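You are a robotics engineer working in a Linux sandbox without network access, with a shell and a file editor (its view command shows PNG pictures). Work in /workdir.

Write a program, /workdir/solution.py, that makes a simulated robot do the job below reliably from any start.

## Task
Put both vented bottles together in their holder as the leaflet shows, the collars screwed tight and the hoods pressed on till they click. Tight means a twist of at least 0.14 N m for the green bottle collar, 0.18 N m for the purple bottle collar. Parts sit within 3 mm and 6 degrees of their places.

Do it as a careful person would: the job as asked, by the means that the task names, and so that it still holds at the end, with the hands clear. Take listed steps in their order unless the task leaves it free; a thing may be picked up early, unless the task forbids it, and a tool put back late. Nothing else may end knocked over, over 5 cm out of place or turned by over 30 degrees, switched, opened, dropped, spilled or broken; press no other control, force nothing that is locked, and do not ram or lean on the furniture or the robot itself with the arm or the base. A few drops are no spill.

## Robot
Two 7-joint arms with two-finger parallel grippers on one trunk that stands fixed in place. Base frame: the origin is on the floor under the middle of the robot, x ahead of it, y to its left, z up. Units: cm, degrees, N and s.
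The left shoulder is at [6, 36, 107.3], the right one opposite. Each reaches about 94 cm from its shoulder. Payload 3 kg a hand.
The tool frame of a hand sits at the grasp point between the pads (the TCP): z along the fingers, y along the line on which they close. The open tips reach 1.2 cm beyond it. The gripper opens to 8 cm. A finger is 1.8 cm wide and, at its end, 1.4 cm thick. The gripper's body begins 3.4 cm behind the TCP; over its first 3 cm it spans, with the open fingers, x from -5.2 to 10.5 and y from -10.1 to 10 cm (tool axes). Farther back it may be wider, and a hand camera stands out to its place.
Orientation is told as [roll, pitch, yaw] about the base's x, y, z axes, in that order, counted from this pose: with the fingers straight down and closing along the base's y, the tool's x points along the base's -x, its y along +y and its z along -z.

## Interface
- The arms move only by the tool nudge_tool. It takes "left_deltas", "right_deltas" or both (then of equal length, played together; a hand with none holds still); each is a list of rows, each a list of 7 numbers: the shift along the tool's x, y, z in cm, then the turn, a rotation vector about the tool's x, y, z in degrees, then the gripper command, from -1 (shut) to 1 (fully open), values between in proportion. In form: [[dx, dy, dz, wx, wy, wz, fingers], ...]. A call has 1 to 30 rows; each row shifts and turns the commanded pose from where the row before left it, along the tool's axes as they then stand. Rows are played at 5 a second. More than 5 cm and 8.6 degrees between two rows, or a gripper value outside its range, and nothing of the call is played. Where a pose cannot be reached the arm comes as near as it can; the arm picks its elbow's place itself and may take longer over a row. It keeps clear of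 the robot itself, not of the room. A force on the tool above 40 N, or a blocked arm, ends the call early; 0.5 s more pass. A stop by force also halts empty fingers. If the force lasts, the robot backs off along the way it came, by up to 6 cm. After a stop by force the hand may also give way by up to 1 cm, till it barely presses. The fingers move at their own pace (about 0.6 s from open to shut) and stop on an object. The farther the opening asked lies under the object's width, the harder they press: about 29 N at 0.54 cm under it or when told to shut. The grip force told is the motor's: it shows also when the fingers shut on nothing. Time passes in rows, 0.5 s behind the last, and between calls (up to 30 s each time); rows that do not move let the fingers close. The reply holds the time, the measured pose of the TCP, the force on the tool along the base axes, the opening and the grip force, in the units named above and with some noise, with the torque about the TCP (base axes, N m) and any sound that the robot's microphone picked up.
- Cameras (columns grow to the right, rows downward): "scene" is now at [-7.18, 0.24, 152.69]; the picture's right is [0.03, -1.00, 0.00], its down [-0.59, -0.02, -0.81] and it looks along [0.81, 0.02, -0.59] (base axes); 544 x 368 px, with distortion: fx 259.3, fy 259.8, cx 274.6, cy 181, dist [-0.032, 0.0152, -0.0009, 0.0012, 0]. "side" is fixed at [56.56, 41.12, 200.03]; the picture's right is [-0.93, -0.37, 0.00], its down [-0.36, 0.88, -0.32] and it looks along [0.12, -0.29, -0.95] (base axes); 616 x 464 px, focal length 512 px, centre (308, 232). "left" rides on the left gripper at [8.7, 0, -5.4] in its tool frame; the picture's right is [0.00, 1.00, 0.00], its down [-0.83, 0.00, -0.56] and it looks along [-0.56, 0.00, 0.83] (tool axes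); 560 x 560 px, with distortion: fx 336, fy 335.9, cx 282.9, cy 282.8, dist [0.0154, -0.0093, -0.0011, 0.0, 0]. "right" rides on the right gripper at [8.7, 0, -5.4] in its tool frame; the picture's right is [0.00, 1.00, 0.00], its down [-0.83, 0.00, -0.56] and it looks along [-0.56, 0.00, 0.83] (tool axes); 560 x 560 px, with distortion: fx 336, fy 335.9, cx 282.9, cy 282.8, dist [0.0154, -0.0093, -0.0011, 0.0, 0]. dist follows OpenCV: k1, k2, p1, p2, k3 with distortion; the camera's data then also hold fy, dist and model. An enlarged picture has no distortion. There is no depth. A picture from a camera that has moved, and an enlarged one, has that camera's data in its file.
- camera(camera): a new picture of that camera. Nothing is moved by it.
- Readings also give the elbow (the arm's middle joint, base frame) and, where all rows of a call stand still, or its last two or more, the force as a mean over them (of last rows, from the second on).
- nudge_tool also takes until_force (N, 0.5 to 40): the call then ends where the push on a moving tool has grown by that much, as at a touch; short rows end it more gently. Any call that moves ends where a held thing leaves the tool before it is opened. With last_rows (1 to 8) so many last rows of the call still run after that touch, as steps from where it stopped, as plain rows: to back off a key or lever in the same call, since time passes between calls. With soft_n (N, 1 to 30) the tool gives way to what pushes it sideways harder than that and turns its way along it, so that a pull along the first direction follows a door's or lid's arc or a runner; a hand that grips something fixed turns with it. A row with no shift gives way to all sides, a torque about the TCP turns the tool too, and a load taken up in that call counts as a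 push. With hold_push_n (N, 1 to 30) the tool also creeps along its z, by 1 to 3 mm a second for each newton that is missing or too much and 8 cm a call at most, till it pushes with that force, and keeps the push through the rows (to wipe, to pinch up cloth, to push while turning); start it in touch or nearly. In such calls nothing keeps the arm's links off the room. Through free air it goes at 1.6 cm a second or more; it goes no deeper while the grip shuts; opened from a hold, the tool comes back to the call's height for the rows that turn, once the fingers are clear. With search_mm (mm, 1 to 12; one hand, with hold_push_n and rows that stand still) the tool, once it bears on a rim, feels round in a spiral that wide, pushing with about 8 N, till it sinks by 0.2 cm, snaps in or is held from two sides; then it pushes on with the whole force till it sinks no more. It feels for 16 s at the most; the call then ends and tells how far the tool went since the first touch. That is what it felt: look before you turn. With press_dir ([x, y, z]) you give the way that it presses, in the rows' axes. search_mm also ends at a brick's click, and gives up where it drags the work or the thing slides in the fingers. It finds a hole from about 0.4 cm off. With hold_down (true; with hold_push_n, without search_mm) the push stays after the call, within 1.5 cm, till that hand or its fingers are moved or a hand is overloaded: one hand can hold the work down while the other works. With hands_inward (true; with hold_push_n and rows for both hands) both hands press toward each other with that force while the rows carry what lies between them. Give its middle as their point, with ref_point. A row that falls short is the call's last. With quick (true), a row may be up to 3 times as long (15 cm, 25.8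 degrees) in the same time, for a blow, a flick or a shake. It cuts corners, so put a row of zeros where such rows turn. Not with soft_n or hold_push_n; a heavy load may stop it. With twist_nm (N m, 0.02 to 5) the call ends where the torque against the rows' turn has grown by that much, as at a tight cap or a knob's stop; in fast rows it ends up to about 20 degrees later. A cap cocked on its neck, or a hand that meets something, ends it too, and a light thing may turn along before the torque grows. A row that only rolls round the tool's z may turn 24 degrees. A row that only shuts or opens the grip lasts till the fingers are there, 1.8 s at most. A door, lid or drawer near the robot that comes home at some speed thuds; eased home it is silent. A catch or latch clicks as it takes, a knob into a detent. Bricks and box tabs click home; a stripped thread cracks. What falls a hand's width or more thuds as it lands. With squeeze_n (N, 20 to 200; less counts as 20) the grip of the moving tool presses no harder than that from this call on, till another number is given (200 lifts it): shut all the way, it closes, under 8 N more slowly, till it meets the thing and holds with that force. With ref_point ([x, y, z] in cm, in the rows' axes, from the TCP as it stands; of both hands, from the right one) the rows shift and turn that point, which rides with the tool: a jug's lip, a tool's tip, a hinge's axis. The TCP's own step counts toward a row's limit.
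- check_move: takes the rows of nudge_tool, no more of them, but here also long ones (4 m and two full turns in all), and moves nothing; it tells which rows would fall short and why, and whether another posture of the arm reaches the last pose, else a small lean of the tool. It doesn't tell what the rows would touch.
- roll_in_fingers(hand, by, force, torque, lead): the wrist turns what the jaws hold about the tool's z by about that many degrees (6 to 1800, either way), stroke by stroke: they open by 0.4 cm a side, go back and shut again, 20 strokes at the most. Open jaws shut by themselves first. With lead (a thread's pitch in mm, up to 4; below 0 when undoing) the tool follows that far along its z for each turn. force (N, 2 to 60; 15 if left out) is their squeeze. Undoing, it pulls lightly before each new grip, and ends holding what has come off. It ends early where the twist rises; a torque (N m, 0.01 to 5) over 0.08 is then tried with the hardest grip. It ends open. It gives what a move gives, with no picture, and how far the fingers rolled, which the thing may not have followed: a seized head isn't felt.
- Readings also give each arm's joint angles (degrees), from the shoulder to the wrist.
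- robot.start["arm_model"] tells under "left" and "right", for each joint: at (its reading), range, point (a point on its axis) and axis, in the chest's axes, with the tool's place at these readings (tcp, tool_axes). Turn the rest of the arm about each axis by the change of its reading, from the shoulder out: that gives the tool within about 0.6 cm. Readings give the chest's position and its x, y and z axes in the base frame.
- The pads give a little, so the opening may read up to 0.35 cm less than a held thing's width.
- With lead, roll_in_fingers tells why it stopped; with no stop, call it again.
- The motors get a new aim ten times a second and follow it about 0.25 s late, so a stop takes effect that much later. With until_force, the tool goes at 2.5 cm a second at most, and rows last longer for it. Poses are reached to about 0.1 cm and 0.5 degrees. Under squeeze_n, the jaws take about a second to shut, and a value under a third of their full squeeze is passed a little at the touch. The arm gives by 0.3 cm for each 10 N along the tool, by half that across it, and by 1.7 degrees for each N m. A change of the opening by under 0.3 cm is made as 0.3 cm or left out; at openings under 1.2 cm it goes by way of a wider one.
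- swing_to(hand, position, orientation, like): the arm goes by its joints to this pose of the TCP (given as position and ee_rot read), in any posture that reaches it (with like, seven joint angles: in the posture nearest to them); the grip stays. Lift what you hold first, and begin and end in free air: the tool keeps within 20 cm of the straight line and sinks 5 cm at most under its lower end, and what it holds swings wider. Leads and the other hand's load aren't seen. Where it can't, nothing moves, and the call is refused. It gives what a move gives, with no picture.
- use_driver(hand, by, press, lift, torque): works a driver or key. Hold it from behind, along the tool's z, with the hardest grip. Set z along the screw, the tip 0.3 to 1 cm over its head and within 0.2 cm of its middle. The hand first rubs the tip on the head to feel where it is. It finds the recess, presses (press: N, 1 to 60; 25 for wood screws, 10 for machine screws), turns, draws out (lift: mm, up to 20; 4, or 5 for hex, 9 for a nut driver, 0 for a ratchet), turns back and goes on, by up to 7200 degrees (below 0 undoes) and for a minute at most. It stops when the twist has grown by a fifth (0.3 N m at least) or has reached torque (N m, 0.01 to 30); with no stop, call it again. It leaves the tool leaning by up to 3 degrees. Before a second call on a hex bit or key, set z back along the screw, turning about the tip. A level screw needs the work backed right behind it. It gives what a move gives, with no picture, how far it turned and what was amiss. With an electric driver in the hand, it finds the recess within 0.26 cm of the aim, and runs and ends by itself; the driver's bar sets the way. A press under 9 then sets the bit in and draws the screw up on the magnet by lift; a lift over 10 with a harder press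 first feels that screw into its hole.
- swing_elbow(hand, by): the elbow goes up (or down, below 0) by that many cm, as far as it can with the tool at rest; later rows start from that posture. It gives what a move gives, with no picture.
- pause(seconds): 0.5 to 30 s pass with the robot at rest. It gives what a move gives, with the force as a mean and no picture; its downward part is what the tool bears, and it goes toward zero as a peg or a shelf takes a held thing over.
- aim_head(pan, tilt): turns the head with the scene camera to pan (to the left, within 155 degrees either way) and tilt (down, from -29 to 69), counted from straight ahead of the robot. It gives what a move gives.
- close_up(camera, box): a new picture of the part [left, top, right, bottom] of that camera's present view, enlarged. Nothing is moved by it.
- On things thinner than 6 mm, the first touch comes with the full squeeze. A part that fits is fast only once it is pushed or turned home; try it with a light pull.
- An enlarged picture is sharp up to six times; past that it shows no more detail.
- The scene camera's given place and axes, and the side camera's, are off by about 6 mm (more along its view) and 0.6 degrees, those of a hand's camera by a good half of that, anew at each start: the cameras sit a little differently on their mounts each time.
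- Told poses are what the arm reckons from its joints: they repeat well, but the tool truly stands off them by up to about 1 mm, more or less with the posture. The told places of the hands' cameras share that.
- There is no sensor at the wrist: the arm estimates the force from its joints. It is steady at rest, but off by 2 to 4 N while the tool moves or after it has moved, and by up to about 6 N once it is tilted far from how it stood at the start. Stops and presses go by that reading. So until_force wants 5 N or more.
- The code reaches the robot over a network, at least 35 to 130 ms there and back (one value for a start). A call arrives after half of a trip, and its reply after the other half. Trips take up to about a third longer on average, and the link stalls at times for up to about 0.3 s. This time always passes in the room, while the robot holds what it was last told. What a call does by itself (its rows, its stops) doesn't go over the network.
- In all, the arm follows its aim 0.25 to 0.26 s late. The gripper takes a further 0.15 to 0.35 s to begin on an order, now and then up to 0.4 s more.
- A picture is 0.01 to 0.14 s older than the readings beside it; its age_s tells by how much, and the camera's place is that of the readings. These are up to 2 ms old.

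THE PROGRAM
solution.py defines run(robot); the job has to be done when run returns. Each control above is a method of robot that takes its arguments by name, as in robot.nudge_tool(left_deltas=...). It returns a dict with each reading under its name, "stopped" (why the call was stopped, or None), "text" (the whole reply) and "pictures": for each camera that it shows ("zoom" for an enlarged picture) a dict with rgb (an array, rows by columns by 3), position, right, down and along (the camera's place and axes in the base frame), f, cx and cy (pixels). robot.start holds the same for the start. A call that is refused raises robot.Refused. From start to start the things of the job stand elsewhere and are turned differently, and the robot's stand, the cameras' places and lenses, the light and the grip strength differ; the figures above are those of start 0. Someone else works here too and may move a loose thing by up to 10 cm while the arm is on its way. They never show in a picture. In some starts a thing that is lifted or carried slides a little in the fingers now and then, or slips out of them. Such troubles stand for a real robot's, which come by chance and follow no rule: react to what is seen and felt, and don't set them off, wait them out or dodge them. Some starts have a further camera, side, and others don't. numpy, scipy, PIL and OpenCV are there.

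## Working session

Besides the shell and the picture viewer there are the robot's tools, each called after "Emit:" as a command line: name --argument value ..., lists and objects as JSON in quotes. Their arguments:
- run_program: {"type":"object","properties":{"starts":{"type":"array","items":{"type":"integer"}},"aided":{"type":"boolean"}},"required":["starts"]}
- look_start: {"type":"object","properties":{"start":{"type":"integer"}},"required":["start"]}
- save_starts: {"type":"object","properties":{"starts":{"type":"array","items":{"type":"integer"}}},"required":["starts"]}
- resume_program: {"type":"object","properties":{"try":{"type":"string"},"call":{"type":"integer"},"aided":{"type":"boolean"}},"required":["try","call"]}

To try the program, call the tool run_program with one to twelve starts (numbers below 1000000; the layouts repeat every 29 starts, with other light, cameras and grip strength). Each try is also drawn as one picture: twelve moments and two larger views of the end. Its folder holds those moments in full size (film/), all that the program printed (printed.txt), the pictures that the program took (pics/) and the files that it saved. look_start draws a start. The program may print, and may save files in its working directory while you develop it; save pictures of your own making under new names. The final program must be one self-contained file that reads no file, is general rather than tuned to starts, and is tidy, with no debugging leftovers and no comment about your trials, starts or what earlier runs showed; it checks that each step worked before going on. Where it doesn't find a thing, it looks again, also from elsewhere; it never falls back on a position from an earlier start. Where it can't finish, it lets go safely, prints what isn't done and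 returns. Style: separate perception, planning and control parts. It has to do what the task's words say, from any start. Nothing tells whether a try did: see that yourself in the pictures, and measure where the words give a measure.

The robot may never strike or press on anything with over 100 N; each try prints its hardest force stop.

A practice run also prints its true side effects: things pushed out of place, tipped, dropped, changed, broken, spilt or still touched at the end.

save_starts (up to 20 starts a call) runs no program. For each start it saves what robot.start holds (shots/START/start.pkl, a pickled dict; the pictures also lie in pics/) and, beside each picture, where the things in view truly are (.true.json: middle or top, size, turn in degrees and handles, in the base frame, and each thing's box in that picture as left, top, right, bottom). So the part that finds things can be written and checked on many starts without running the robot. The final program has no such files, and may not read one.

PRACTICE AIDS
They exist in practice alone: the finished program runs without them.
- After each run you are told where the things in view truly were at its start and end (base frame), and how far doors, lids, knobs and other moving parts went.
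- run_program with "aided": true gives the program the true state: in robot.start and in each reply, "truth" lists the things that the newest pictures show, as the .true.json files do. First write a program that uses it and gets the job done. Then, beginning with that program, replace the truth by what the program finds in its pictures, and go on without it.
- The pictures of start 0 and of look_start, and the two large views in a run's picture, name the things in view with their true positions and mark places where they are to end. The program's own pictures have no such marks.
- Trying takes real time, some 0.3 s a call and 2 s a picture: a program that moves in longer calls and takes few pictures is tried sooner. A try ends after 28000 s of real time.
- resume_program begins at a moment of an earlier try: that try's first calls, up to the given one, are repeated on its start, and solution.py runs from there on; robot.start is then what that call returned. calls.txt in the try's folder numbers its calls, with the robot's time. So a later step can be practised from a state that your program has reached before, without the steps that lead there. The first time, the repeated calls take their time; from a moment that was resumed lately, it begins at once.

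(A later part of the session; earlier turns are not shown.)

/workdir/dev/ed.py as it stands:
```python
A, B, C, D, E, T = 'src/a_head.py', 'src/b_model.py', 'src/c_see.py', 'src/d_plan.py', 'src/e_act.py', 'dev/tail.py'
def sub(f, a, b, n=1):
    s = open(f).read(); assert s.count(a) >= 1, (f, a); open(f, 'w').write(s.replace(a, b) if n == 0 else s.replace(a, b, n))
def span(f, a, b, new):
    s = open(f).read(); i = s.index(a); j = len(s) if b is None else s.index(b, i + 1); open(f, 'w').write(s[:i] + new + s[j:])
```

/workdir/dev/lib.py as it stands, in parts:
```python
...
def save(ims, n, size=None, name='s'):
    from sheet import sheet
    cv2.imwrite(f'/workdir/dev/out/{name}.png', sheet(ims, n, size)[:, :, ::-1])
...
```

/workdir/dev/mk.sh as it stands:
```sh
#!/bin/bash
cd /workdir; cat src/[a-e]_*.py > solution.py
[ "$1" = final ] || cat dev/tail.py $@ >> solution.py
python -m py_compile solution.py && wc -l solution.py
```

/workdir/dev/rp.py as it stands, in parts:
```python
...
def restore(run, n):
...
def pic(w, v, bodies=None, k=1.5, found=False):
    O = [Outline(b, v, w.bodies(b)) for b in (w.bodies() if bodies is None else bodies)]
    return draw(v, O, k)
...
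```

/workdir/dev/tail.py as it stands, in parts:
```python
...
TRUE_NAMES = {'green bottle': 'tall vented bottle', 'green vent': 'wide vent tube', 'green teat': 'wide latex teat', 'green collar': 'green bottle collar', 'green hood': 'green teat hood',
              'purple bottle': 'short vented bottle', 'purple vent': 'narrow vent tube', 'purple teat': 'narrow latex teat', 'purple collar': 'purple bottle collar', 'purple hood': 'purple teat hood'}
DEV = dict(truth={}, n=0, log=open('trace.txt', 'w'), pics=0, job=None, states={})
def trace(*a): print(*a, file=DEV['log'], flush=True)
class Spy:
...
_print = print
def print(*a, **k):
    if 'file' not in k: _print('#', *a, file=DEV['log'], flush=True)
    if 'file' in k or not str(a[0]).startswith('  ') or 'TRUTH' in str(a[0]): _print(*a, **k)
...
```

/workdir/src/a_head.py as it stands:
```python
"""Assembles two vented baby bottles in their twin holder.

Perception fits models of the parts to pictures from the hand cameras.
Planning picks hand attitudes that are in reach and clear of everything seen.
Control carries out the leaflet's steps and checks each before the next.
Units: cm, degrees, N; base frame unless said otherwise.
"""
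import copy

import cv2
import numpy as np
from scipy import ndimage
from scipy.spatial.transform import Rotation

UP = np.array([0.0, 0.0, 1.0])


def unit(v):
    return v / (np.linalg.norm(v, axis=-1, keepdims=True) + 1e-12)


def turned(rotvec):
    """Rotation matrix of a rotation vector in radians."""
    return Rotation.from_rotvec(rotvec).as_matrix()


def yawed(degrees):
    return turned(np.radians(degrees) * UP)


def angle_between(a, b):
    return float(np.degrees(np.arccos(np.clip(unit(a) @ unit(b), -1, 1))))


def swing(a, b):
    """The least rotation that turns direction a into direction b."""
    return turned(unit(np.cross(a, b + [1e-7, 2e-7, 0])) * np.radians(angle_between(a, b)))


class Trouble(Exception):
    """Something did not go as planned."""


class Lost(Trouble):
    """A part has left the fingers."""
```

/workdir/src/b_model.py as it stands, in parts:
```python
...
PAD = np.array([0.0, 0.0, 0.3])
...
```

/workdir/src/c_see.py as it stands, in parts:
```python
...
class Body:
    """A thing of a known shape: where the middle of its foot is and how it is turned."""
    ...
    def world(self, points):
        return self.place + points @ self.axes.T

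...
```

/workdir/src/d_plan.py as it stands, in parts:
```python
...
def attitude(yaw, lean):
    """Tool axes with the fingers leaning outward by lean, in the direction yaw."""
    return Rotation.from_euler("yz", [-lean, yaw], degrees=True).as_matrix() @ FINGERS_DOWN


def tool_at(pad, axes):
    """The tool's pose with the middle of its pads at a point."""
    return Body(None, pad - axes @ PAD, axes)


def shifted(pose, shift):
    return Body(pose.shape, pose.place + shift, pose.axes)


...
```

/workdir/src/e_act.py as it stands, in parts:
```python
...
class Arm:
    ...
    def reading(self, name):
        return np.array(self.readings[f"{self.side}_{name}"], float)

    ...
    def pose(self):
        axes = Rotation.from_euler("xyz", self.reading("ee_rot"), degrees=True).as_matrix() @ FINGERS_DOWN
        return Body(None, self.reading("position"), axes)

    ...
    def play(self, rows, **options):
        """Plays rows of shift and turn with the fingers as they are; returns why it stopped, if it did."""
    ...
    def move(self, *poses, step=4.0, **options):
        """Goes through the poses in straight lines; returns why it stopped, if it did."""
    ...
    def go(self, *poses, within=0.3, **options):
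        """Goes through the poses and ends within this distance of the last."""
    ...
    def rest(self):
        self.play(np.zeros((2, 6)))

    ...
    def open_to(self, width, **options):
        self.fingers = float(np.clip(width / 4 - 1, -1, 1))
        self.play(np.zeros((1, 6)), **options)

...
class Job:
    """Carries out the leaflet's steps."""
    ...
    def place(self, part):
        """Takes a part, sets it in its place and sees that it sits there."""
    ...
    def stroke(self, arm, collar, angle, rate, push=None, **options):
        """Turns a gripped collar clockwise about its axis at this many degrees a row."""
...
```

```bash
cd /workdir; grep -A22 -m1 "see_held purple hood" runs/022_start0/trace.txt | grep -v press | cut -c1-150; echo; grep -A22 -m1 "see_held purple hood" runs/022_start4/trace.txt | cut -c1-150;  python - <<'E'
exec(open('/workdir/dev/rp.py').read().split("if __name__")[0])
import re
ims=[]
def call_of(run, pat, k):
    n=None; out=[]
    for l in open(f'/workdir/runs/{run}/trace.txt'):
        m=re.match(r'(\d+) camera',l)
        if m: n=int(m[1])
        if pat in l: out.append(n)
    return out[k]
for run,pat,k in (('022_start0','see_seated purple collar',-3),('022_start0','see_seated purple collar',-2),('022_start0','see_held purple hood',1),('022_start0','see_seated purple hood',0),('022_start4','see_held purple hood',1),('022_start4','see_seated purple collar',-2)):
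    n=call_of(run,pat,k); print(run,n); w,v,P=restore(run,n); ims.append(pic(w,v,k=2)[100:800,200:900])
save(ims,3,560)
E
```

```text
     see_held purple hood True err [-0.01 -0.11 -0.1 ] tilt 2.2/1 q 0.65 0.0s
     see_stack True err [-0.31 -0.85  0.34] tilt 1.0/0 q 0.61 0.1s
411 r 3  [76.91, -3.84, 109.83] [ -1. -20.  50.] F [-3.0, 0.6, 1.5] Tz 0.02 w 4.33 22.7 
412 camera {'camera': 'right'}
     see_held purple hood True err [-0.04 -0.05 -0.08] tilt 1.3/1 q 0.68 0.0s
     see_stack True err [-0.33 -1.27  0.38] tilt 0.6/0 q 0.39 0.1s
413 r 1  [76.89, -4.19, 109.76] [ -1. -20.  51.] F [-3.1, 0.6, 0.3] Tz -0.1 w 4.33 22.5 
414 r 3 {'until_force': 8} [76.93, -4.14, 106.94] [ -1. -19.  51.] F [-1.0, 0.2, 0.0] Tz 0.14 w 4.33 22.2 
415 r 7 {'until_force': 6} [76.94, -4.05, 105.52] [ -1. -20.  51.] F [-1.1, 2.1, 1.7] Tz 0.12 w 4.33 22.4 STOP stopped in row 7 (right hand): the forc
#    short 0.25 [-1.1  2.1  1.7]
416 r 3  [76.93, -4.09, 105.48] [ -1. -20.  51.] F [-0.7, 1.7, 5.7] Tz 0.32 w 4.33 23.0 
417 r 3  [76.96, -4.13, 105.46] [ -1. -20.  50.] F [-1.3, 2.5, 9.3] Tz 0.36 w 4.35 22.5 
418 r 3  [76.89, -4.11, 105.35] [ -1. -20.  50.] F [-0.3, 2.8, 10.6] Tz 0.2 w 4.35 23.3 
419 r 3  [76.94, -4.16, 105.17] [ -0. -20.  50.] F [-0.5, 3.8, 13.2] Tz 0.25 w 4.36 23.3 
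420 r 3  [76.91, -4.12, 104.77] [ -1. -20.  51.] F [-2.9, 3.7, 10.7] Tz 0.0 w 4.37 23.5 
421 r 3  [76.87, -4.16, 104.61] [ -0. -20.  50.] F [-1.9, 3.7, 11.3] Tz 0.16 w 4.36 23.7 
422 r 3  [76.88, -4.17, 104.49] [ -1. -20.  51.] F [-2.9, 3.5, 14.2] Tz 0.24 w 4.36 24.1 

     see_held purple hood True err [-0.13 -0.16 -0.12] tilt 0.9/1 q 0.76 0.0s
     see_stack True err [-0.75 -0.01  1.34] tilt 0.8/0 q 0.33 0.1s
442 r 3  [77.73, -0.48, 110.71] [  1. -19.  25.] F [-1.1, 0.6, 0.2] Tz -0.07 w 4.32 22.8 
443 r 1  [77.82, -0.57, 110.68] [  1. -19.  25.] F [-0.6, 0.2, 1.5] Tz 0.01 w 4.32 22.7 
444 camera {'camera': 'right'}
     see_held purple hood True err [-0.12 -0.17 -0.12] tilt 1.5/1 q 0.81 0.0s
     see_stack False err [-0.75 -0.01  1.34] tilt 0.8/0 q 0.14 0.1s
445 r 4  [67.6, 0.91, 115.25] [ 0. -5. 20.] F [0.0, -1.2, 1.6] Tz -0.03 w 4.32 22.8 
446 camera {'camera': 'right'}
     find_holder False err [-0.24  0.04 -0.03] tilt 0.0/0 q 0.00 0.7s
447 r 7  [64.91, 10.76, 113.51] [  0. -15. -25.] F [-0.2, 0.4, 1.3] Tz -0.11 w 4.32 22.7 
448 camera {'camera': 'right'}
     find_holder True err [-0.18  0.05 -0.03] tilt 0.0/0 q 0.13 0.8s
449 r 8  [77.79, -0.59, 113.45] [  0. -20.  25.] F [-0.8, 0.0, 2.3] Tz -0.18 w 4.32 22.6 
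450 camera {'camera': 'right'}
     see_held purple hood True err [-0.07 -0.12 -0.12] tilt 1.0/0 q 0.75 0.0s
     see_stack False err [-0.73 -0.    1.34] tilt 0.8/0 q 0.19 0.1s
451 r 4  [67.65, 0.81, 115.22] [ 0. -5. 20.] F [-0.3, -0.6, 2.1] Tz -0.06 w 4.32 22.5 
452 camera {'camera': 'right'}
     find_holder False err [-0.18  0.05 -0.03] tilt 0.0/0 q 0.10 0.8s
453 r 7  [64.96, 10.72, 113.47] [  0. -15. -25.] F [0.2, 0.1, 0.5] Tz -0.04 w 4.32 23.4 
454 camera {'camera': 'right'}
     find_holder True err [-0.2   0.17 -0.03] tilt 0.0/0 q 0.13 0.8s
022_start0 292
022_start0 299
022_start0 412
022_start0 427
022_start4 444
022_start4 314
```

View /workdir/dev/out/s.png

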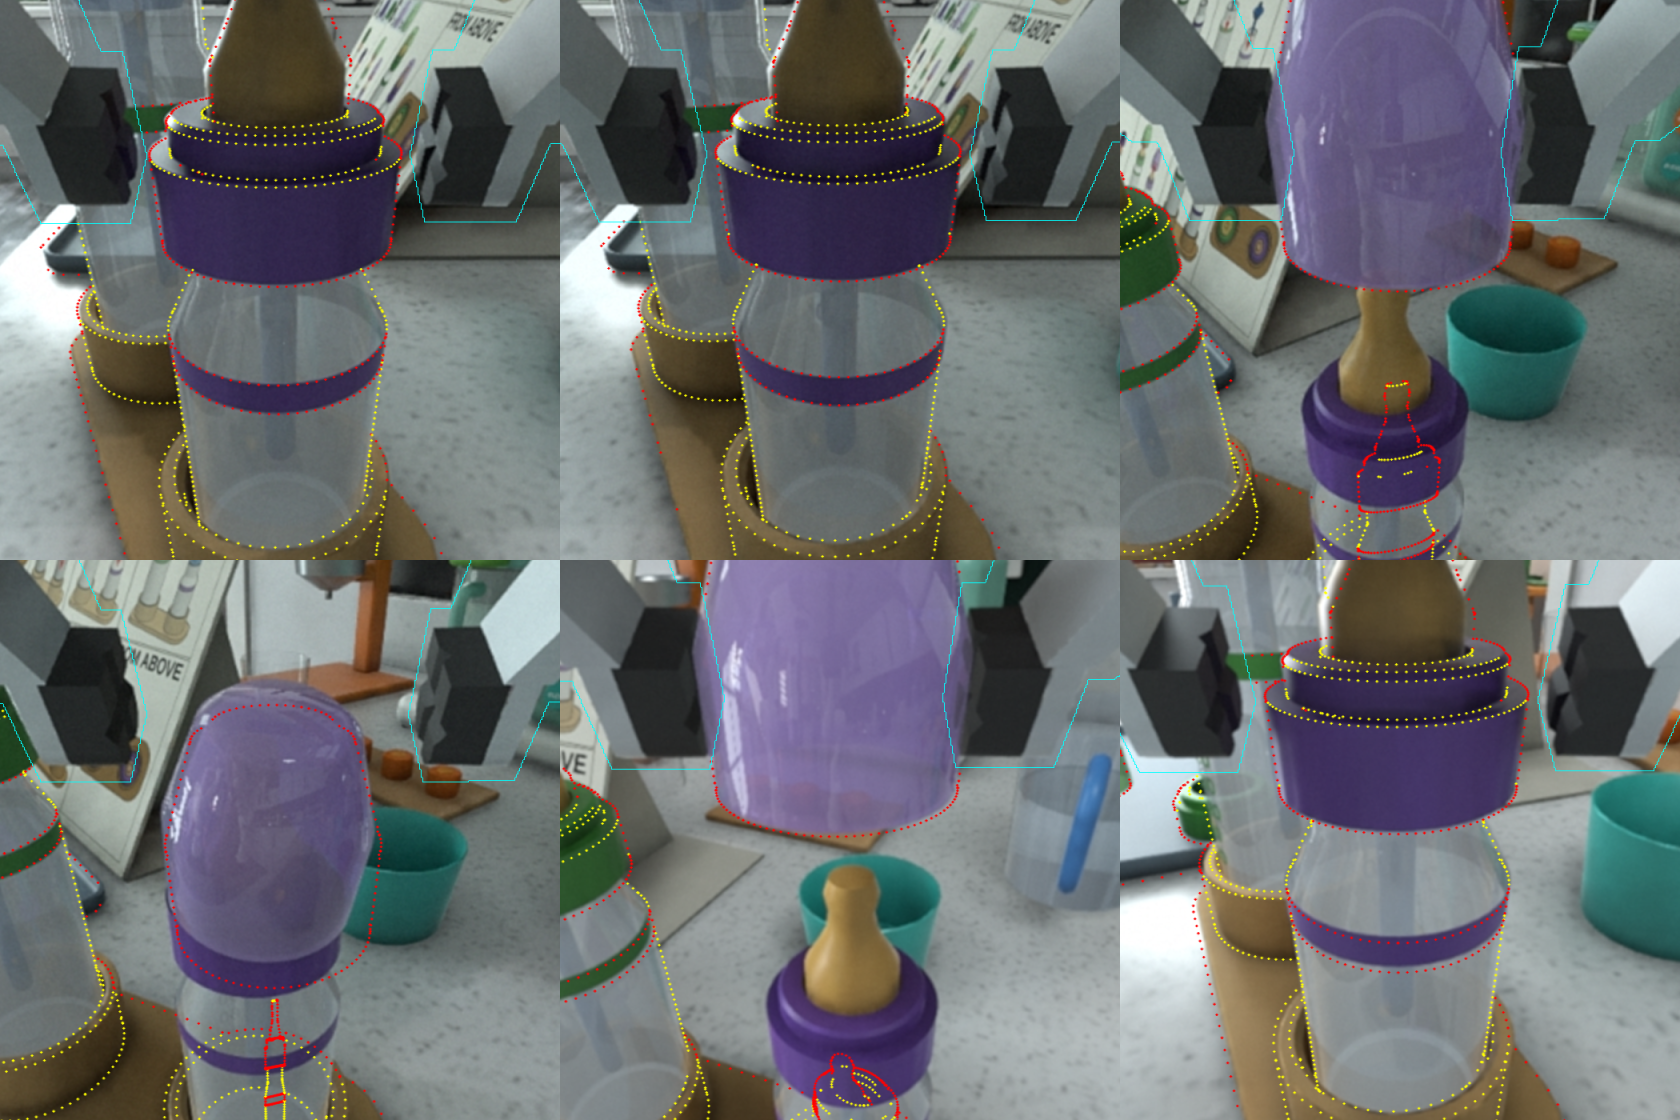

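```bash
cd /workdir; sed -n '/^296 /,/^306 /p' runs/022_start0/trace.txt | cut -c1-190; grep -B6 "tighten" runs/022_start0/trace.txt | tail -7 | cut -c1-190; cat > dev/x2.py <<'E'

def run(robot):
    robot = Spy(robot)
    side = 'right' if robot.start['right_gripper_force'] > 5 else 'left'
    class A(Arm):
        def __init__(s): s.robot, s.side, s.readings, s.fingers, s.load = robot, side, robot.start, -1.0, None
    arm = A(); col = 'purple' if side == 'right' else 'green'
    class Col: hold = 0; body = Body(None, arm.pose.world(PAD))
    job = Job.__new__(Job)
    def show(tag):
        T = DEV['truth']; c, b = T[TRUE_NAMES[col+' collar']]['yaw'], T[TRUE_NAMES[col+' bottle']]['yaw']
        _print('%s hand %.0f rel %g bottle %g Fz %.0f Tz %.2f' % (tag, arm.reading('ee_rot')[2], (c-b) % 360, b, arm.reading('wrist_force')[2], arm.reading('ft_torque')[2]), end=' | ')
    robot.camera(camera=side); show('start')
    for push in (12, 20, 30):
        job.stroke(arm, Col, 0, 1, push=push); show('\npush')
        for k in range(4):
            job.stroke(arm, Col, 5, 2); show('')
    arm.move(shifted(arm.pose, 0.8*UP), step=0.2); show('\nup')
    job.stroke(arm, Col, 4, 2); show('')
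    job.stroke(arm, Col, 4, 2); show('')
E
dev/mk.sh dev/x2.py
```

```text
296 r 1  [77.3, -3.14, 103.23] [  0. -20.  50.] F [-3.5, 0.1, -1.8] Tz -0.03 w 5.49 0.0 
297 r 5 {'until_force': 12} [77.44, -3.32, 102.73] [ -0. -20.  90.] F [-1.7, 1.5, -1.1] Tz 0.17 w 5.49 0.0 
298 r 1 {'until_force': 12} [77.42, -3.18, 103.15] [  0. -20.  90.] F [-1.3, 1.1, -1.2] Tz 0.12 w 5.49 0.1 
299 camera {'camera': 'right'}
     see_stack True err [-0.05 -0.31  0.3 ] tilt 1.7/0 q 0.81 0.0s
     see_seated purple collar [ 0.33 -0.55  0.83] err [-0.04 -0.83  0.17] tilt 2.2/0 yaw -67 bottle -178 z 101.1 q 0.46 0.2s
#    collar aside 0.33 high -0.55 tilt 0.8
300 r 1  [77.47, -3.72, 103.35] [  0. -20.  90.] F [-1.8, 0.6, -0.5] Tz 0.24 w 5.49 0.2 
301 r 1 {'squeeze_n': 60} [77.51, -3.77, 103.33] [  0. -20.  90.] F [-1.4, 0.0, -0.1] Tz 0.2 w 4.27 28.9 
302 r 1 {'hold_push_n': 28} [77.49, -3.79, 103.29] [  0. -20.  90.] F [-1.8, -0.4, 7.7] Tz 0.17 w 4.27 29.2 
303 r 1 {'hold_push_n': 28} [77.51, -3.79, 103.26] [ -0. -21.  90.] F [-3.1, 0.1, 16.9] Tz -0.02 w 4.28 29.0 
304 r 1 {'hold_push_n': 28} [77.5, -3.8, 103.15] [ -0. -21.  90.] F [-3.3, 0.4, 21.0] Tz 0.18 w 4.3 29.3 
305 r 1 {'hold_push_n': 28} [77.5, -3.81, 103.02] [ -0. -21.  90.] F [-0.2, 0.8, 20.4] Tz 0.21 w 4.3 29.0 
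306 r 20 {'twist_nm': 0.26} [77.29, -3.61, 102.58] [ -0. -20.  62.] F [-2.6, 0.4, 3.8] Tz 0.1 w 4.27 28.3 STOP stopped in row 16 (right hand): the torque grew by the amount asked; the comman
391 l 1 {'squeeze_n': 60} [72.87, 6.62, 106.16] [ -0. -15.  20.] F [-0.4, 3.5, 2.4] Tz -0.15 w 5.3 28.8 
392 l 1 {'hold_push_n': 28} [72.86, 6.63, 106.11] [ -0. -15.  20.] F [-2.3, 3.6, 15.9] Tz -0.1 w 5.3 29.1 
393 l 1 {'hold_push_n': 28} [72.88, 6.63, 106.06] [ -0. -15.  20.] F [-0.5, 2.8, 20.2] Tz -0.12 w 5.31 29.0 
394 l 1 {'hold_push_n': 28} [72.9, 6.61, 105.95] [ -0. -15.  20.] F [-0.6, 3.3, 23.0] Tz -0.11 w 5.32 28.7 
395 l 1 {'hold_push_n': 28} [72.9, 6.61, 105.8] [ -0. -15.  20.] F [-1.2, 3.8, 25.4] Tz -0.15 w 5.32 29.9 
396 l 30 {'twist_nm': 0.22000000000000003} [72.85, 6.57, 105.7] [ -0. -15.  19.] F [0.0, 1.4, 1.5] Tz 0.07 w 5.3 28.8 STOP stopped in row 3 (left hand): the torque grew by the amount asked; 
#    tighten 28 [-0.32  0.33 -0.15] [-0.42  0.18  0.07] [0.  1.4 1.5] stopped in row 3 (left hand): the torque grew by the amount asked; the commanded pose is now the measured one
1533 solution.py
```

```bash
cd /workdir; for s in 4 5; do grep -B7 tighten runs/022_start$s/trace.txt | grep -E "squeeze|hold_push|twist" | cut -c1-150; done
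```

```text
316 r 1 {'squeeze_n': 60} [78.24, -1.23, 103.4] [  0. -20.  70.] F [-0.8, -0.1, 2.5] Tz -0.2 w 4.22 40.0 
317 r 1 {'hold_push_n': 28} [78.23, -1.23, 103.36] [  0. -20.  70.] F [-1.4, 0.1, 8.8] Tz -0.17 w 4.22 40.1 
318 r 1 {'hold_push_n': 28} [78.24, -1.21, 103.34] [ -0. -21.  70.] F [-1.6, 0.1, 14.8] Tz -0.14 w 4.22 40.3 
319 r 1 {'hold_push_n': 28} [78.27, -1.23, 103.33] [ -0. -21.  70.] F [-4.2, -2.5, 23.2] Tz -0.04 w 4.22 40.5 
320 r 1 {'hold_push_n': 28} [78.26, -1.23, 103.32] [ -0. -21.  70.] F [-1.0, -0.5, 21.7] Tz -0.16 w 4.22 39.8 
321 r 20 {'twist_nm': 0.26} [78.3, -1.22, 103.32] [ -0. -21.  66.] F [-1.5, -1.6, 4.9] Tz -0.12 w 4.22 39.7 STOP stopped in row 3 (right hand): the to
418 l 1 {'squeeze_n': 60} [77.84, 9.65, 106.13] [ -0. -15.  25.] F [0.8, -0.3, 0.0] Tz -0.05 w 5.28 39.8 
419 l 1 {'hold_push_n': 28} [77.82, 9.64, 106.09] [ -0. -15.  25.] F [0.4, 0.4, 7.9] Tz -0.06 w 5.28 40.2 
420 l 1 {'hold_push_n': 28} [77.82, 9.66, 106.07] [ -0. -15.  25.] F [-0.7, 1.4, 17.5] Tz -0.04 w 5.28 40.2 
421 l 1 {'hold_push_n': 28} [77.83, 9.65, 106.07] [ -1. -16.  25.] F [-0.9, 1.4, 22.6] Tz -0.03 w 5.28 40.0 
422 l 1 {'hold_push_n': 28} [77.85, 9.64, 106.08] [ -1. -16.  25.] F [-1.9, 2.1, 26.4] Tz 0.0 w 5.28 40.4 
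423 l 30 {'twist_nm': 0.22000000000000003} [77.94, 9.66, 106.07] [ -1. -16.  25.] F [0.6, -0.2, 3.0] Tz -0.08 w 5.28 39.5 STOP stopped in row 3 (left 
244 r 1 {'squeeze_n': 60} [74.55, -2.47, 103.12] [  0. -15. 100.] F [0.6, 0.5, -1.7] Tz -0.1 w 4.29 31.0 
245 r 1 {'hold_push_n': 28} [74.53, -2.46, 103.06] [ -0. -15. 100.] F [-0.8, -0.2, 6.4] Tz -0.13 w 4.29 31.2 
246 r 1 {'hold_push_n': 28} [74.51, -2.45, 103.02] [ -0. -15. 100.] F [-1.9, -0.9, 17.3] Tz -0.11 w 4.3 31.1 
247 r 1 {'hold_push_n': 28} [74.53, -2.42, 102.9] [ -0. -15. 100.] F [-2.4, -1.6, 21.3] Tz -0.1 w 4.32 31.0 
248 r 1 {'hold_push_n': 28} [74.51, -2.42, 102.79] [ -0. -15. 100.] F [-5.2, -3.1, 27.2] Tz -0.05 w 4.3 30.8 
249 r 30 {'twist_nm': 0.26} [74.53, -2.35, 102.59] [ -1. -15.  76.] F [-0.2, 1.1, 1.1] Tz -0.01 w 4.28 31.0 STOP stopped in row 14 (right hand): the t
339 l 1 {'squeeze_n': 60} [74.63, 7.89, 106.17] [  0. -15.  25.] F [0.3, 0.5, 0.0] Tz -0.04 w 5.3 31.3 
340 l 1 {'hold_push_n': 28} [74.65, 7.89, 106.11] [  0. -15.  25.] F [-0.4, 0.8, 6.6] Tz -0.03 w 5.3 30.4 
341 l 1 {'hold_push_n': 28} [74.68, 7.88, 106.09] [ -0. -16.  25.] F [-0.3, 1.0, 13.5] Tz 0.01 w 5.3 31.0 
342 l 1 {'hold_push_n': 28} [74.71, 7.89, 106.0] [ -0. -16.  25.] F [-2.5, 3.0, 22.0] Tz 0.02 w 5.32 31.3 
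343 l 1 {'hold_push_n': 28} [74.67, 7.88, 105.8] [ -0. -16.  25.] F [-0.7, 2.5, 22.3] Tz 0.01 w 5.33 30.7 
344 l 30 {'twist_nm': 0.22000000000000003} [74.71, 7.97, 105.5] [ -0. -15.   0.] F [-0.1, 1.0, -0.1] Tz 0.01 w 5.26 29.6 STOP stopped in row 14 (left 
```

Emit:
resume_program --try "022_start0" --call 391 --aided true

```text
start 0: the program ran to its end; ended at 567 s after 19 calls; force stops 0; side effects: feed tall collar is still touched; picture: runs/023_start0/film.png
truly, at the start (base frame, cm): twin bottle holder middle [75.0, 1.8, 92.8], turned -65.0 degrees; tall vented bottle middle [76.0, 28.5, 98.1], turned -91.0 degrees; wide vent tube middle [76.6, 36.5, 98.1], turned 179.0 degrees; wide latex teat middle [68.4, 20.6, 93.4], turned 179.0 degrees; short vented bottle middle [78.7, -25.6, 96.6], turned -85.0 degrees; narrow vent tube middle [79.9, -33.6, 96.6], turned -175.0 degrees; narrow latex teat middle [70.5, -18.4, 93.4], turned -175.0 degrees; green bottle collar middle [75.9, 20.0, 92.5], turned 179.0 degrees; green teat hood middle [68.0, 28.6, 93.6], turned 179.0 degrees; purple bottle collar middle [77.9, -17.2, 92.5], turned -175.0 degrees; purple teat hood middle [70.7, -26.4, 93.6], turned -175.0 degrees; short bottle rack middle [74.6, -25.5, 94.7], turned -85.0 degrees; tall bottle rack middle [72.0, 28.0, 96.2], turned -91.0 degrees
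truly, at the end (base frame, cm): twin bottle holder middle [75.2, 1.9, 92.8], turned -65.0 degrees; tall vented bottle middle [73.0, 6.7, 98.5], turned 148.0 degrees; wide vent tube middle [73.1, 6.7, 101.0], turned 24.0 degrees; wide latex teat middle [73.1, 6.6, 107.5], turned 9.0 degrees; short vented bottle middle [77.4, -2.8, 97.0], turned 172.0 degrees; narrow vent tube middle [77.4, -2.9, 99.5], turned 124.0 degrees; narrow latex teat middle [77.4, -2.9, 104.5], turned 144.0 degrees; green bottle collar middle [73.1, 6.7, 105.2], turned 53.0 degrees; green teat hood middle [68.0, 28.6, 93.6], turned 179.0 degrees; purple bottle collar middle [77.4, -2.8, 102.2], turned -84.0 degrees; purple teat hood middle [70.7, -26.4, 93.6], turned -175.0 degrees; puree pot middle [93.0, 5.0, 93.5], turned -90.0 degrees; tall bottle rack middle [72.0, 28.0, 96.2], turned -91.0 degrees; coffee bean dish middle [94.0, -18.0, 93.3], turned -90.0 degrees; short bottle rack middle [74.6, -25.5, 94.7], turned -85.0 degrees; water jug middle [105.0, -5.0, 97.0], turned 0.0 degrees
start hand 20 rel 273 bottle -159 Fz 2 Tz -0.15 | 
push hand 20 rel 273 bottle -159 Fz 7 Tz -0.15 |  hand 15 rel 270 bottle -161 Fz 7 Tz -0.04 |  hand 10 rel 270 bottle -166 Fz 8 Tz 0.00 |  hand 5 rel 268 bottle -169 Fz 5 Tz 0.16 |  hand 0 rel 267 bottle -173 Fz 7 Tz 0.19 | 
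push hand 0 rel 267 bottle -173 Fz 14 Tz 0.10 |  hand -5 rel 267 bottle -177 Fz 14 Tz 0.07 |  hand -10 rel 267 bottle 179 Fz 16 Tz 0.29 |  hand -15 rel 266 bottle 175 Fz 12 Tz 0.16 |  hand -20 rel 267 bottle 171 Fz 11 Tz 0.24 | 
push hand -20 rel 267 bottle 171 Fz 22 Tz -0.17 |  hand -25 rel 267 bottle 168 Fz 15 Tz 0.03 |  hand -30 rel 265 bottle 165 Fz 22 Tz 0.23 |  hand -35 rel 265 bottle 161 Fz 19 Tz 0.09 |  hand -40 rel 265 bottle 156 Fz 18 Tz 0.17 | 
up hand -40 rel 266 bottle 155 Fz 2 Tz 0.01 |  hand -44 rel 266 bottle 151 Fz 2 Tz 0.00 |  hand -48 rel 265 bottle 148 Fz 1 Tz 0.16 |
```

```bash
cd /workdir; grep -n "^24[0-4] " runs/022_start5/trace.txt | cut -c1-120; cat > dev/x3.py <<'E'

def run(robot):
    robot = Spy(robot); side = 'right'; col = 'purple'
    class A(Arm):
        def __init__(s): s.robot, s.side, s.readings, s.fingers, s.load = robot, side, robot.start, 0.4, None
    arm = A(); robot.camera(camera=side); arm.readings = robot.nudge_tool(right_deltas=[[0]*6+[0.4]])
    job = Job.__new__(Job)
    def rel():
        T = DEV['truth']; c, b = T[TRUE_NAMES[col+' collar']]['yaw'], T[TRUE_NAMES[col+' bottle']]['yaw']
        return '%g/%g' % ((c-b) % 360, b)
    for push in (0, 6, 12, 18, 24):
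        c = np.array(DEV['truth'][TRUE_NAMES[col+' collar']]['centre'])
        class Col: hold = 0; body = Body(None, c)
        arm.open_to(5.5)
        arm.go(Body(None, [c[0], c[1], 103.35], attitude(70, 0)), within=0.1)
        arm.open_to(0, squeeze_n=60)
        job.stroke(arm, Col, 4, 2); t0 = arm.reading('ft_torque')[2]; f0 = arm.reading('wrist_force')[2]
        if push:
            for k in range(3): job.stroke(arm, Col, 0, 1, push=push)
        out = []; F = []; R = [rel()]
        for k in range(8):
            job.stroke(arm, Col, 5, 2, push=push or None); out.append(arm.reading('ft_torque')[2]); F.append(arm.reading('wrist_force')[2]); R.append(rel())
        _print('push', push, 'F0', f0, 'T0', t0, 'F', np.round(F), 'T', np.array(out), 'mean %.3f' % np.mean(out), 'z', arm.pose.place[2], R)
E
dev/mk.sh dev/x3.py
```

```text
390:240 r 9 {'until_force': 12} [74.44, -2.47, 102.6] [  0. -15. 100.] F [-1.3, -0.8, 2.2] Tz -0.05 w 5.51 0.1 
391:241 r 1 {'until_force': 12} [74.55, -2.29, 102.88] [  0. -15. 100.] F [-0.4, -0.1, -1.3] Tz -0.05 w 5.51 0.0 
392:242 camera {'camera': 'right'}
396:243 r 1  [74.55, -2.45, 103.11] [  0. -15. 100.] F [0.6, 0.2, -2.1] Tz -0.08 w 5.51 0.0 
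397:244 r 1 {'squeeze_n': 60} [74.55, -2.47, 103.12] [  0. -15. 100.] F [0.6, 0.5, -1.7] Tz -0.1 w 4.29 31.0 
1536 solution.py
```

Emit:
resume_program --try "022_start5" --call 242 --aided true

```text
start 5: the program ran to its end; ended at 440 s after 79 calls; force stops 0; side effects: feed short collar is still touched; picture: runs/024_start5/film.png
truly, at the start (base frame, cm): twin bottle holder middle [74.4, 2.9, 92.8], turned -92.0 degrees; tall vented bottle middle [75.6, 28.3, 98.1], turned -93.0 degrees; wide vent tube middle [76.5, 36.3, 98.1], turned 177.0 degrees; wide latex teat middle [67.7, 20.7, 93.4], turned 177.0 degrees; short vented bottle middle [79.2, -21.9, 96.6], turned -79.0 degrees; narrow vent tube middle [81.2, -29.6, 96.6], turned -169.0 degrees; narrow latex teat middle [70.4, -15.4, 93.4], turned -169.0 degrees; green bottle collar middle [75.2, 19.8, 92.5], turned 177.0 degrees; green teat hood middle [67.6, 28.7, 93.6], turned 177.0 degrees; purple bottle collar middle [77.6, -13.5, 92.5], turned -169.0 degrees; purple teat hood middle [71.4, -23.4, 93.6], turned -169.0 degrees; tall bottle rack middle [71.6, 28.0, 96.2], turned -93.0 degrees; short bottle rack middle [75.2, -22.1, 94.7], turned -79.0 degrees; bottle leaflet middle [91.5, 38.5, 104.3], turned -90.0 degrees
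truly, at the end (base frame, cm): twin bottle holder middle [74.6, 2.8, 92.8], turned -92.0 degrees; tall vented bottle middle [74.7, 8.0, 98.5], turned -72.0 degrees; wide vent tube middle [74.8, 7.9, 101.0], turned 158.0 degrees; wide latex teat middle [74.8, 7.9, 107.5], turned 144.0 degrees; short vented bottle middle [74.3, -2.3, 97.0], turned 27.0 degrees; narrow vent tube middle [74.4, -2.2, 99.5], turned -28.0 degrees; narrow latex teat middle [74.4, -2.2, 104.5], turned -1.0 degrees; green bottle collar middle [75.2, 19.8, 92.5], turned 177.0 degrees; green teat hood middle [67.6, 28.7, 93.6], turned 177.0 degrees; purple bottle collar middle [74.3, -2.2, 102.2], turned 100.0 degrees; purple teat hood middle [71.4, -23.4, 93.6], turned -169.0 degrees; puree pot middle [93.0, 5.0, 93.5], turned -90.0 degrees; short bottle rack middle [75.2, -22.1, 94.7], turned -79.0 degrees; coffee bean dish middle [94.0, -18.0, 93.3], turned -90.0 degrees; water jug middle [105.0, -5.0, 97.0], turned 0.0 degrees; tall bottle rack middle [71.6, 28.0, 96.2], turned -93.0 degrees
push 0 F0 -2.2 T0 -0.04 F [-1. -1. -0.  1.  1.  0. -0. -1.] T [-0.01 -0.07 -0.07 -0.01 -0.11 -0.12 -0.07 -0.02] mean -0.060 z 103.35 ['84/-141', '85/-147', '85/-152', '85/-157', '85/-162', '84/-166', '85/-172', '84/-177', '85/178']
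push 6 F0 -0.3 T0 0.03 F [6. 5. 9. 6. 8. 6. 6. 6.] T [-0.04 -0.02 -0.07 -0.03 -0.07 -0.03 -0.06 -0.05] mean -0.046 z 103.29 ['84/174', '83/171', '82/166', '82/162', '82/157', '80/154', '79/149', '80/144', '80/139']
push 12 F0 -0.7 T0 -0.1 F [11. 10. 16. 10. 15. 11. 13. 11.] T [-0.03  0.01  0.06  0.08 -0.04 -0.05 -0.06 -0.02] mean -0.006 z 103.24 ['80/138', '80/133', '80/128', '80/123', '80/118', '80/113', '80/108', '79/103', '80/97']
push 18 F0 -1.3 T0 -0.19 F [14. 18. 19. 21. 16. 15. 22. 14.] T [-0.02  0.06 -0.04  0.03 -0.02 -0.02  0.06 -0.01] mean 0.005 z 103.34 ['80/96', '81/91', '80/87', '79/83', '78/79', '76/76', '76/71', '76/66', '75/62']
push 24 F0 -1.9 T0 -0.05 F [18. 23. 22. 22. 22. 20. 23. 23.] T [-0.04  0.01  0.02 -0.03  0.07  0.04  0.13  0.11] mean 0.039 z 102.73 ['75/60', '75/58', '76/53', '75/49', '75/44', '75/40', '75/35', '74/31', '73/27']
```

```bash
cd /workdir; cat > dev/x4.py <<'E'

def run(robot):
    robot = Spy(robot); col = 'purple'
    class A(Arm):
        def __init__(s, side): s.robot, s.side, s.readings, s.fingers, s.load = robot, side, robot.start, 0.4, None
    arm, hold = A('right'), A('left'); robot.camera(camera='right'); hold.readings = arm.readings = robot.nudge_tool(right_deltas=[[0]*6+[0.4]])
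    job = Job.__new__(Job)
    def rel():
        T = DEV['truth']; c, b = T[TRUE_NAMES[col+' collar']]['yaw'], T[TRUE_NAMES[col+' bottle']]['yaw']
        return '%g/%g' % ((c-b) % 360, b)
    c = np.array(DEV['truth'][TRUE_NAMES[col+' collar']]['centre'])
    arm.go(Body(None, [c[0], c[1], 103.35], attitude(70, 0)), within=0.1)
    arm.open_to(0, squeeze_n=60)
    arm.go(Body(None, [c[0], c[1], 118], attitude(70, 0)), Body(None, [66, -2, 122], attitude(70, 0)), within=0.1)
    robot.camera(camera='right')
    b = np.array(DEV['truth'][TRUE_NAMES[col+' bottle']]['centre']); _print(b, rel())
    hold.fingers = 1; ax = attitude(-60, 90)
    hold.go(Body(None, b + [0, 0, -2] - 9*ax[:, 2], ax))
    hold.go(tool_at(b + [0, 0, -2], ax), within=0.1, step=1.5)
    hold.open_to(0, squeeze_n=60); _print('hold', hold.opening, hold.reading('gripper_force'))
    robot.camera(camera='right'); arm.rest()
    class Col: hold = 0; body = Body(None, arm.pose.place)
    for k in range(26):
        job.stroke(arm, Col, 3, 1.5); hold.readings = arm.readings
        _print('%.0f %s %.2f %.2f' % (arm.reading('ee_rot')[2], rel(), arm.reading('ft_torque')[2], hold.reading('ft_torque')[2]), 'HEARD' if 'heard' in arm.readings['text'] else '', end='| ')
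    cv2.imwrite('end.png', robot.camera(camera='scene')['pictures']['scene']['rgb'][:, :, ::-1])
E
dev/mk.sh dev/x4.py
```

```text
1539 solution.py
```

Emit:
resume_program --try "022_start5" --call 242 --aided true

```text
start 5: the program crashed; ended at 356 s after 7 calls; force stops 0; side effects: feed short collar is still touched; picture: runs/025_start5/film.png
truly, at the start (base frame, cm): twin bottle holder middle [74.4, 2.9, 92.8], turned -92.0 degrees; tall vented bottle middle [75.6, 28.3, 98.1], turned -93.0 degrees; wide vent tube middle [76.5, 36.3, 98.1], turned 177.0 degrees; wide latex teat middle [67.7, 20.7, 93.4], turned 177.0 degrees; short vented bottle middle [79.2, -21.9, 96.6], turned -79.0 degrees; narrow vent tube middle [81.2, -29.6, 96.6], turned -169.0 degrees; narrow latex teat middle [70.4, -15.4, 93.4], turned -169.0 degrees; green bottle collar middle [75.2, 19.8, 92.5], turned 177.0 degrees; green teat hood middle [67.6, 28.7, 93.6], turned 177.0 degrees; purple bottle collar middle [77.6, -13.5, 92.5], turned -169.0 degrees; purple teat hood middle [71.4, -23.4, 93.6], turned -169.0 degrees; tall bottle rack middle [71.6, 28.0, 96.2], turned -93.0 degrees; short bottle rack middle [75.2, -22.1, 94.7], turned -79.0 degrees; bottle leaflet middle [91.5, 38.5, 104.3], turned -90.0 degrees
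truly, at the end (base frame, cm): twin bottle holder middle [74.5, 2.8, 92.8], turned -92.0 degrees; tall vented bottle middle [74.6, 7.9, 98.5], turned -72.0 degrees; wide vent tube middle [74.7, 7.9, 101.0], turned 158.0 degrees; wide latex teat middle [74.7, 7.9, 107.5], turned 144.0 degrees; short vented bottle middle [74.3, -2.6, 105.8], turned -137.0 degrees; narrow vent tube middle [74.2, -2.6, 108.2], turned 168.0 degrees; narrow latex teat middle [74.2, -2.6, 113.3], turned 174.0 degrees; green bottle collar middle [75.2, 19.8, 92.5], turned 177.0 degrees; green teat hood middle [67.6, 28.7, 93.6], turned 177.0 degrees; purple bottle collar middle [74.2, -2.6, 111.0], turned -53.0 degrees; purple teat hood middle [71.4, -23.4, 93.6], turned -169.0 degrees; puree pot middle [93.0, 5.0, 93.5], turned -90.0 degrees; short bottle rack middle [75.2, -22.1, 94.7], turned -79.0 degrees; coffee bean dish middle [94.0, -18.0, 93.3], turned -90.0 degrees; water jug middle [105.0, -5.0, 97.0], turned 0.0 degrees; tall bottle rack middle [71.6, 28.0, 96.2], turned -93.0 degrees
   TRUTH 7 short vented bottle [74.4, -2.5, 97.1] -> [74.3, -2.6, 105.8] tilt 0 yaw -138->-137
   TRUTH 7 narrow vent tube [74.4, -2.6, 99.5] -> [74.2, -2.6, 108.2] tilt 0 yaw 168->168
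   TRUTH 7 narrow latex teat [74.4, -2.5, 104.5] -> [74.2, -2.6, 113.2] tilt 0 yaw 174->174
   TRUTH 7 purple bottle collar [74.5, -2.5, 102.2] -> [74.2, -2.6, 111.0] tilt 0 yaw -53->-53
Traceback (most recent call last):
  File "solution.py", line 1527, in run
    arm.go(Body(None, [c[0], c[1], 118], attitude(70, 0)), Body(None, [66, -2, 122], attitude(70, 0)), within=0.1)
    ~~~~~~^^^^^^^^^^^^^^^^^^^^^^^^^^^^^^^^^^^^^^^^^^^^^^^^^^^^^^^^^^^^^^^^^^^^^^^^^^^^^^^^^^^^^^^^^^^^^^^^^^^^^^^^
  File "solution.py", line 1103, in go
    stopped = self.move(*poses, **options)
  File "solution.py", line 1094, in move
    stopped = self.play(rows[first:first + 30], **options)
  File "solution.py", line 1080, in play
    raise Trouble("a pose was out of reach")
<run_path>.Trouble: a pose was out of reach
```

```bash
cd /workdir; sed -i 's/Body(None, \[c\[0\], c\[1\], 118\], attitude(70, 0)), Body(None, \[66, -2, 122\], attitude(70, 0))/Body(None, [c[0], c[1], 107.5], attitude(70, 0)), Body(None, [62, -4, 112], attitude(70, 0)), Body(None, [58, -4, 122], attitude(70, 0))/' dev/x4.py; dev/mk.sh dev/x4.py
```

```text
1539 solution.py
```

Emit:
resume_program --try "022_start5" --call 242 --aided true

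```text
start 5: the program ran to its end; ended at 393 s after 42 calls; force stops 0; side effects: feed short is still touched; feed short collar is still touched; picture: runs/026_start5/film.png
truly, at the start (base frame, cm): twin bottle holder middle [74.4, 2.9, 92.8], turned -92.0 degrees; tall vented bottle middle [75.6, 28.3, 98.1], turned -93.0 degrees; wide vent tube middle [76.5, 36.3, 98.1], turned 177.0 degrees; wide latex teat middle [67.7, 20.7, 93.4], turned 177.0 degrees; short vented bottle middle [79.2, -21.9, 96.6], turned -79.0 degrees; narrow vent tube middle [81.2, -29.6, 96.6], turned -169.0 degrees; narrow latex teat middle [70.4, -15.4, 93.4], turned -169.0 degrees; green bottle collar middle [75.2, 19.8, 92.5], turned 177.0 degrees; green teat hood middle [67.6, 28.7, 93.6], turned 177.0 degrees; purple bottle collar middle [77.6, -13.5, 92.5], turned -169.0 degrees; purple teat hood middle [71.4, -23.4, 93.6], turned -169.0 degrees; tall bottle rack middle [71.6, 28.0, 96.2], turned -93.0 degrees; short bottle rack middle [75.2, -22.1, 94.7], turned -79.0 degrees; bottle leaflet middle [91.5, 38.5, 104.3], turned -90.0 degrees
truly, at the end (base frame, cm): twin bottle holder middle [74.5, 2.8, 92.8], turned -92.0 degrees; tall vented bottle middle [74.6, 7.9, 98.5], turned -72.0 degrees; wide vent tube middle [74.7, 7.9, 101.0], turned 158.0 degrees; wide latex teat middle [74.7, 7.9, 107.5], turned 144.0 degrees; short vented bottle middle [57.9, -4.0, 115.8], turned -138.0 degrees; narrow vent tube middle [57.8, -4.1, 118.3], turned 167.0 degrees; narrow latex teat middle [57.9, -4.0, 123.3], turned 173.0 degrees; green bottle collar middle [75.2, 19.8, 92.5], turned 177.0 degrees; green teat hood middle [67.6, 28.7, 93.6],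 turned 177.0 degrees; purple bottle collar middle [57.9, -4.0, 121.0], turned -54.0 degrees; purple teat hood middle [71.4, -23.4, 93.6], turned -169.0 degrees; short bottle rack middle [75.2, -22.1, 94.7], turned -79.0 degrees; tall bottle rack middle [71.6, 28.0, 96.2], turned -93.0 degrees; puree pot middle [93.0, 5.0, 93.5], turned -90.0 degrees; coffee bean dish middle [94.0, -18.0, 93.3], turned -90.0 degrees
   TRUTH 7 short vented bottle [74.4, -2.5, 97.1] -> [57.9, -4.2, 115.8] tilt 0 yaw -138->-138
   TRUTH 7 narrow vent tube [74.4, -2.6, 99.5] -> [57.8, -4.2, 118.2] tilt 0 yaw 168->168
   TRUTH 7 narrow latex teat [74.4, -2.5, 104.5] -> [57.8, -4.2, 123.2] tilt 0 yaw 174->174
   TRUTH 7 purple bottle collar [74.5, -2.5, 102.2] -> [57.9, -4.2, 121.0] tilt 0 yaw -53->-53
[ 58.   -4.1 115.8] 84/-137
hold 4.45 29.7
68 84/-138 0.61 -0.50 | 64 84/-138 0.58 -0.48 | 61 84/-138 0.59 -0.45 | 58 84/-138 0.37 -0.31 | 55 84/-138 0.30 -0.34 | 52 85/-138 0.13 -0.19 | 49 84/-138 0.29 -0.33 | 47 84/-138 0.47 -0.47 | 44 85/-139 0.65 -0.72 | 40 84/-138 0.54 -0.46 | 37 84/-138 0.39 -0.25 | 34 84/-138 0.38 -0.21 | 31 84/-138 0.27 -0.04 | 28 85/-138 0.23 0.02 | 26 84/-138 0.45 -0.25 | 23 84/-138 0.54 -0.43 | 20 85/-139 0.57 -0.48 | 17 84/-138 0.45 -0.39 | 13 84/-138 0.26 -0.28 | 10 84/-138 0.22 -0.28 | 7 84/-138 0.18 -0.12 | 4 84/-138 0.33 -0.23 | 1 84/-138 0.52 -0.40 | -1 84/-139 0.63 -0.58 | -4 85/-139 0.48 -0.49 | -8 84/-138 0.48 -0.45 |
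```

```bash
cd /workdir; python - <<'EOF'
exec(open('dev/ed.py').read())
span('dev/x4.py', "    for k in range(26):", None, '''    def series(tag, n, angle, push=None):
        _print('\\n' + tag, end=': ')
        for k in range(n):
            if angle > 0: job.stroke(arm, Col, angle, 1.5, push=push)
            else: arm.play([[0,0,0,0,0,angle/2]]*2)
            hold.readings = arm.readings
            _print('%.0f %s F%.0f %.2f %.2f' % (arm.reading('ee_rot')[2], rel(), arm.reading('wrist_force')[2], arm.reading('ft_torque')[2], hold.reading('ft_torque')[2]), 'HEARD' if 'heard' in arm.readings['text'] else '', end='| ')
    series('undo', 8, -3)
    series('redo', 12, 3)
    series('push6', 8, 3, 6)
    series('push14', 8, 3, 14)
''')
EOF
dev/mk.sh dev/x4.py
```

```text
1546 solution.py
```

Emit:
resume_program --try "022_start5" --call 242 --aided true

```text
start 5: the program ran to its end; ended at 399 s after 47 calls; force stops 0; side effects: feed short is still touched; feed short collar is still touched; picture: runs/027_start5/film.png
truly, at the start (base frame, cm): twin bottle holder middle [74.4, 2.9, 92.8], turned -92.0 degrees; tall vented bottle middle [75.6, 28.3, 98.1], turned -93.0 degrees; wide vent tube middle [76.5, 36.3, 98.1], turned 177.0 degrees; wide latex teat middle [67.7, 20.7, 93.4], turned 177.0 degrees; short vented bottle middle [79.2, -21.9, 96.6], turned -79.0 degrees; narrow vent tube middle [81.2, -29.6, 96.6], turned -169.0 degrees; narrow latex teat middle [70.4, -15.4, 93.4], turned -169.0 degrees; green bottle collar middle [75.2, 19.8, 92.5], turned 177.0 degrees; green teat hood middle [67.6, 28.7, 93.6], turned 177.0 degrees; purple bottle collar middle [77.6, -13.5, 92.5], turned -169.0 degrees; purple teat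 hood middle [71.4, -23.4, 93.6], turned -169.0 degrees; tall bottle rack middle [71.6, 28.0, 96.2], turned -93.0 degrees; short bottle rack middle [75.2, -22.1, 94.7], turned -79.0 degrees; bottle leaflet middle [91.5, 38.5, 104.3], turned -90.0 degrees
truly, at the end (base frame, cm): twin bottle holder middle [74.5, 2.8, 92.8], turned -92.0 degrees; tall vented bottle middle [74.6, 7.9, 98.5], turned -72.0 degrees; wide vent tube middle [74.7, 7.9, 101.0], turned 158.0 degrees; wide latex teat middle [74.7, 7.9, 107.5], turned 144.0 degrees; short vented bottle middle [57.8, -4.1, 115.5], turned -142.0 degrees; narrow vent tube middle [57.7, -4.1, 117.9], turned 163.0 degrees; narrow latex teat middle [57.7, -4.0, 122.9], turned 165.0 degrees; green bottle collar middle [75.2, 19.8, 92.5], turned 177.0 degrees; green teat hood middle [67.6, 28.7, 93.6], turned 177.0 degrees; purple bottle collar middle [57.8, -4.1, 120.6], turned -66.0 degrees; purple teat hood middle [71.4, -23.4, 93.6], turned -169.0 degrees; short bottle rack middle [75.2, -22.1, 94.7], turned -79.0 degrees; tall bottle rack middle [71.6, 28.0, 96.2], turned -93.0 degrees; puree pot middle [93.0, 5.0, 93.5], turned -90.0 degrees; coffee bean dish middle [94.0, -18.0, 93.3], turned -90.0 degrees
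   TRUTH 5 short vented bottle [74.4, -2.5, 97.1] -> [57.9, -4.0, 115.8] tilt 1 yaw -138->-138
   TRUTH 5 narrow vent tube [74.4, -2.5, 99.5] -> [57.8, -4.1, 118.2] tilt 1 yaw 168->168
   TRUTH 5 narrow latex teat [74.4, -2.5, 104.5] -> [57.9, -4.1, 123.2] tilt 1 yaw 173->173
   TRUTH 5 purple bottle collar [74.5, -2.5, 102.2] -> [57.9, -4.1, 121.0] tilt 1 yaw -54->-54
[ 57.9  -4.  115.8] 84/-138
hold 4.47 30.5

undo: 72 85/-137 F-1 -0.64 0.44 | 76 84/-136 F-2 -0.75 0.53 | 79 84/-136 F-1 -0.66 0.40 | 82 84/-136 F-1 -0.58 0.31 | 85 85/-137 F-1 -0.52 0.25 | 88 85/-137 F-1 -0.35 0.15 | 91 85/-137 F-1 -0.34 0.03 | 94 86/-137 F-0 -0.46 0.16 | 
redo: 92 85/-138 F-1 0.20 -0.46 | 90 85/-139 F-1 0.57 -0.71 | 87 85/-140 F-2 0.55 -0.72 | 84 85/-139 F-3 0.36 -0.57 | 81 85/-139 F-1 0.39 -0.34 | 77 85/-139 F-2 0.27 -0.28 | 74 85/-139 F1 0.19 -0.18 | 71 85/-139 F-0 0.32 -0.24 | 69 85/-139 F-1 0.49 -0.46 | 66 85/-140 F-2 0.70 -0.66 | 63 85/-140 F-1 0.54 -0.60 | 59 85/-139 F-1 0.36 -0.43 | 
push6: 56 85/-139 F5 0.35 -0.29 | 54 85/-139 F3 0.19 -0.18 | 50 84/-139 F6 0.10 -0.04 | 47 83/-139 F3 0.27 -0.39 | 45 83/-139 F4 0.44 -0.57 | 42 82/-140 F5 0.57 -0.60 | 39 81/-140 F6 0.48 -0.58 | 36 80/-140 F5 0.47 -0.64 | 
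push14: 32 80/-140 F11 0.35 -0.41 | 29 78/-139 F14 0.12 -0.25 | 26 78/-139 F12 0.17 -0.35 | 23 78/-139 F13 0.06 -0.23 | 20 78/-139 F12 0.11 -0.16 | 18 78/-140 F12 0.37 -0.48 | 15 77/-141 F11 0.66 -0.67 | 12 76/-142 F12 0.78 -0.77 |
```

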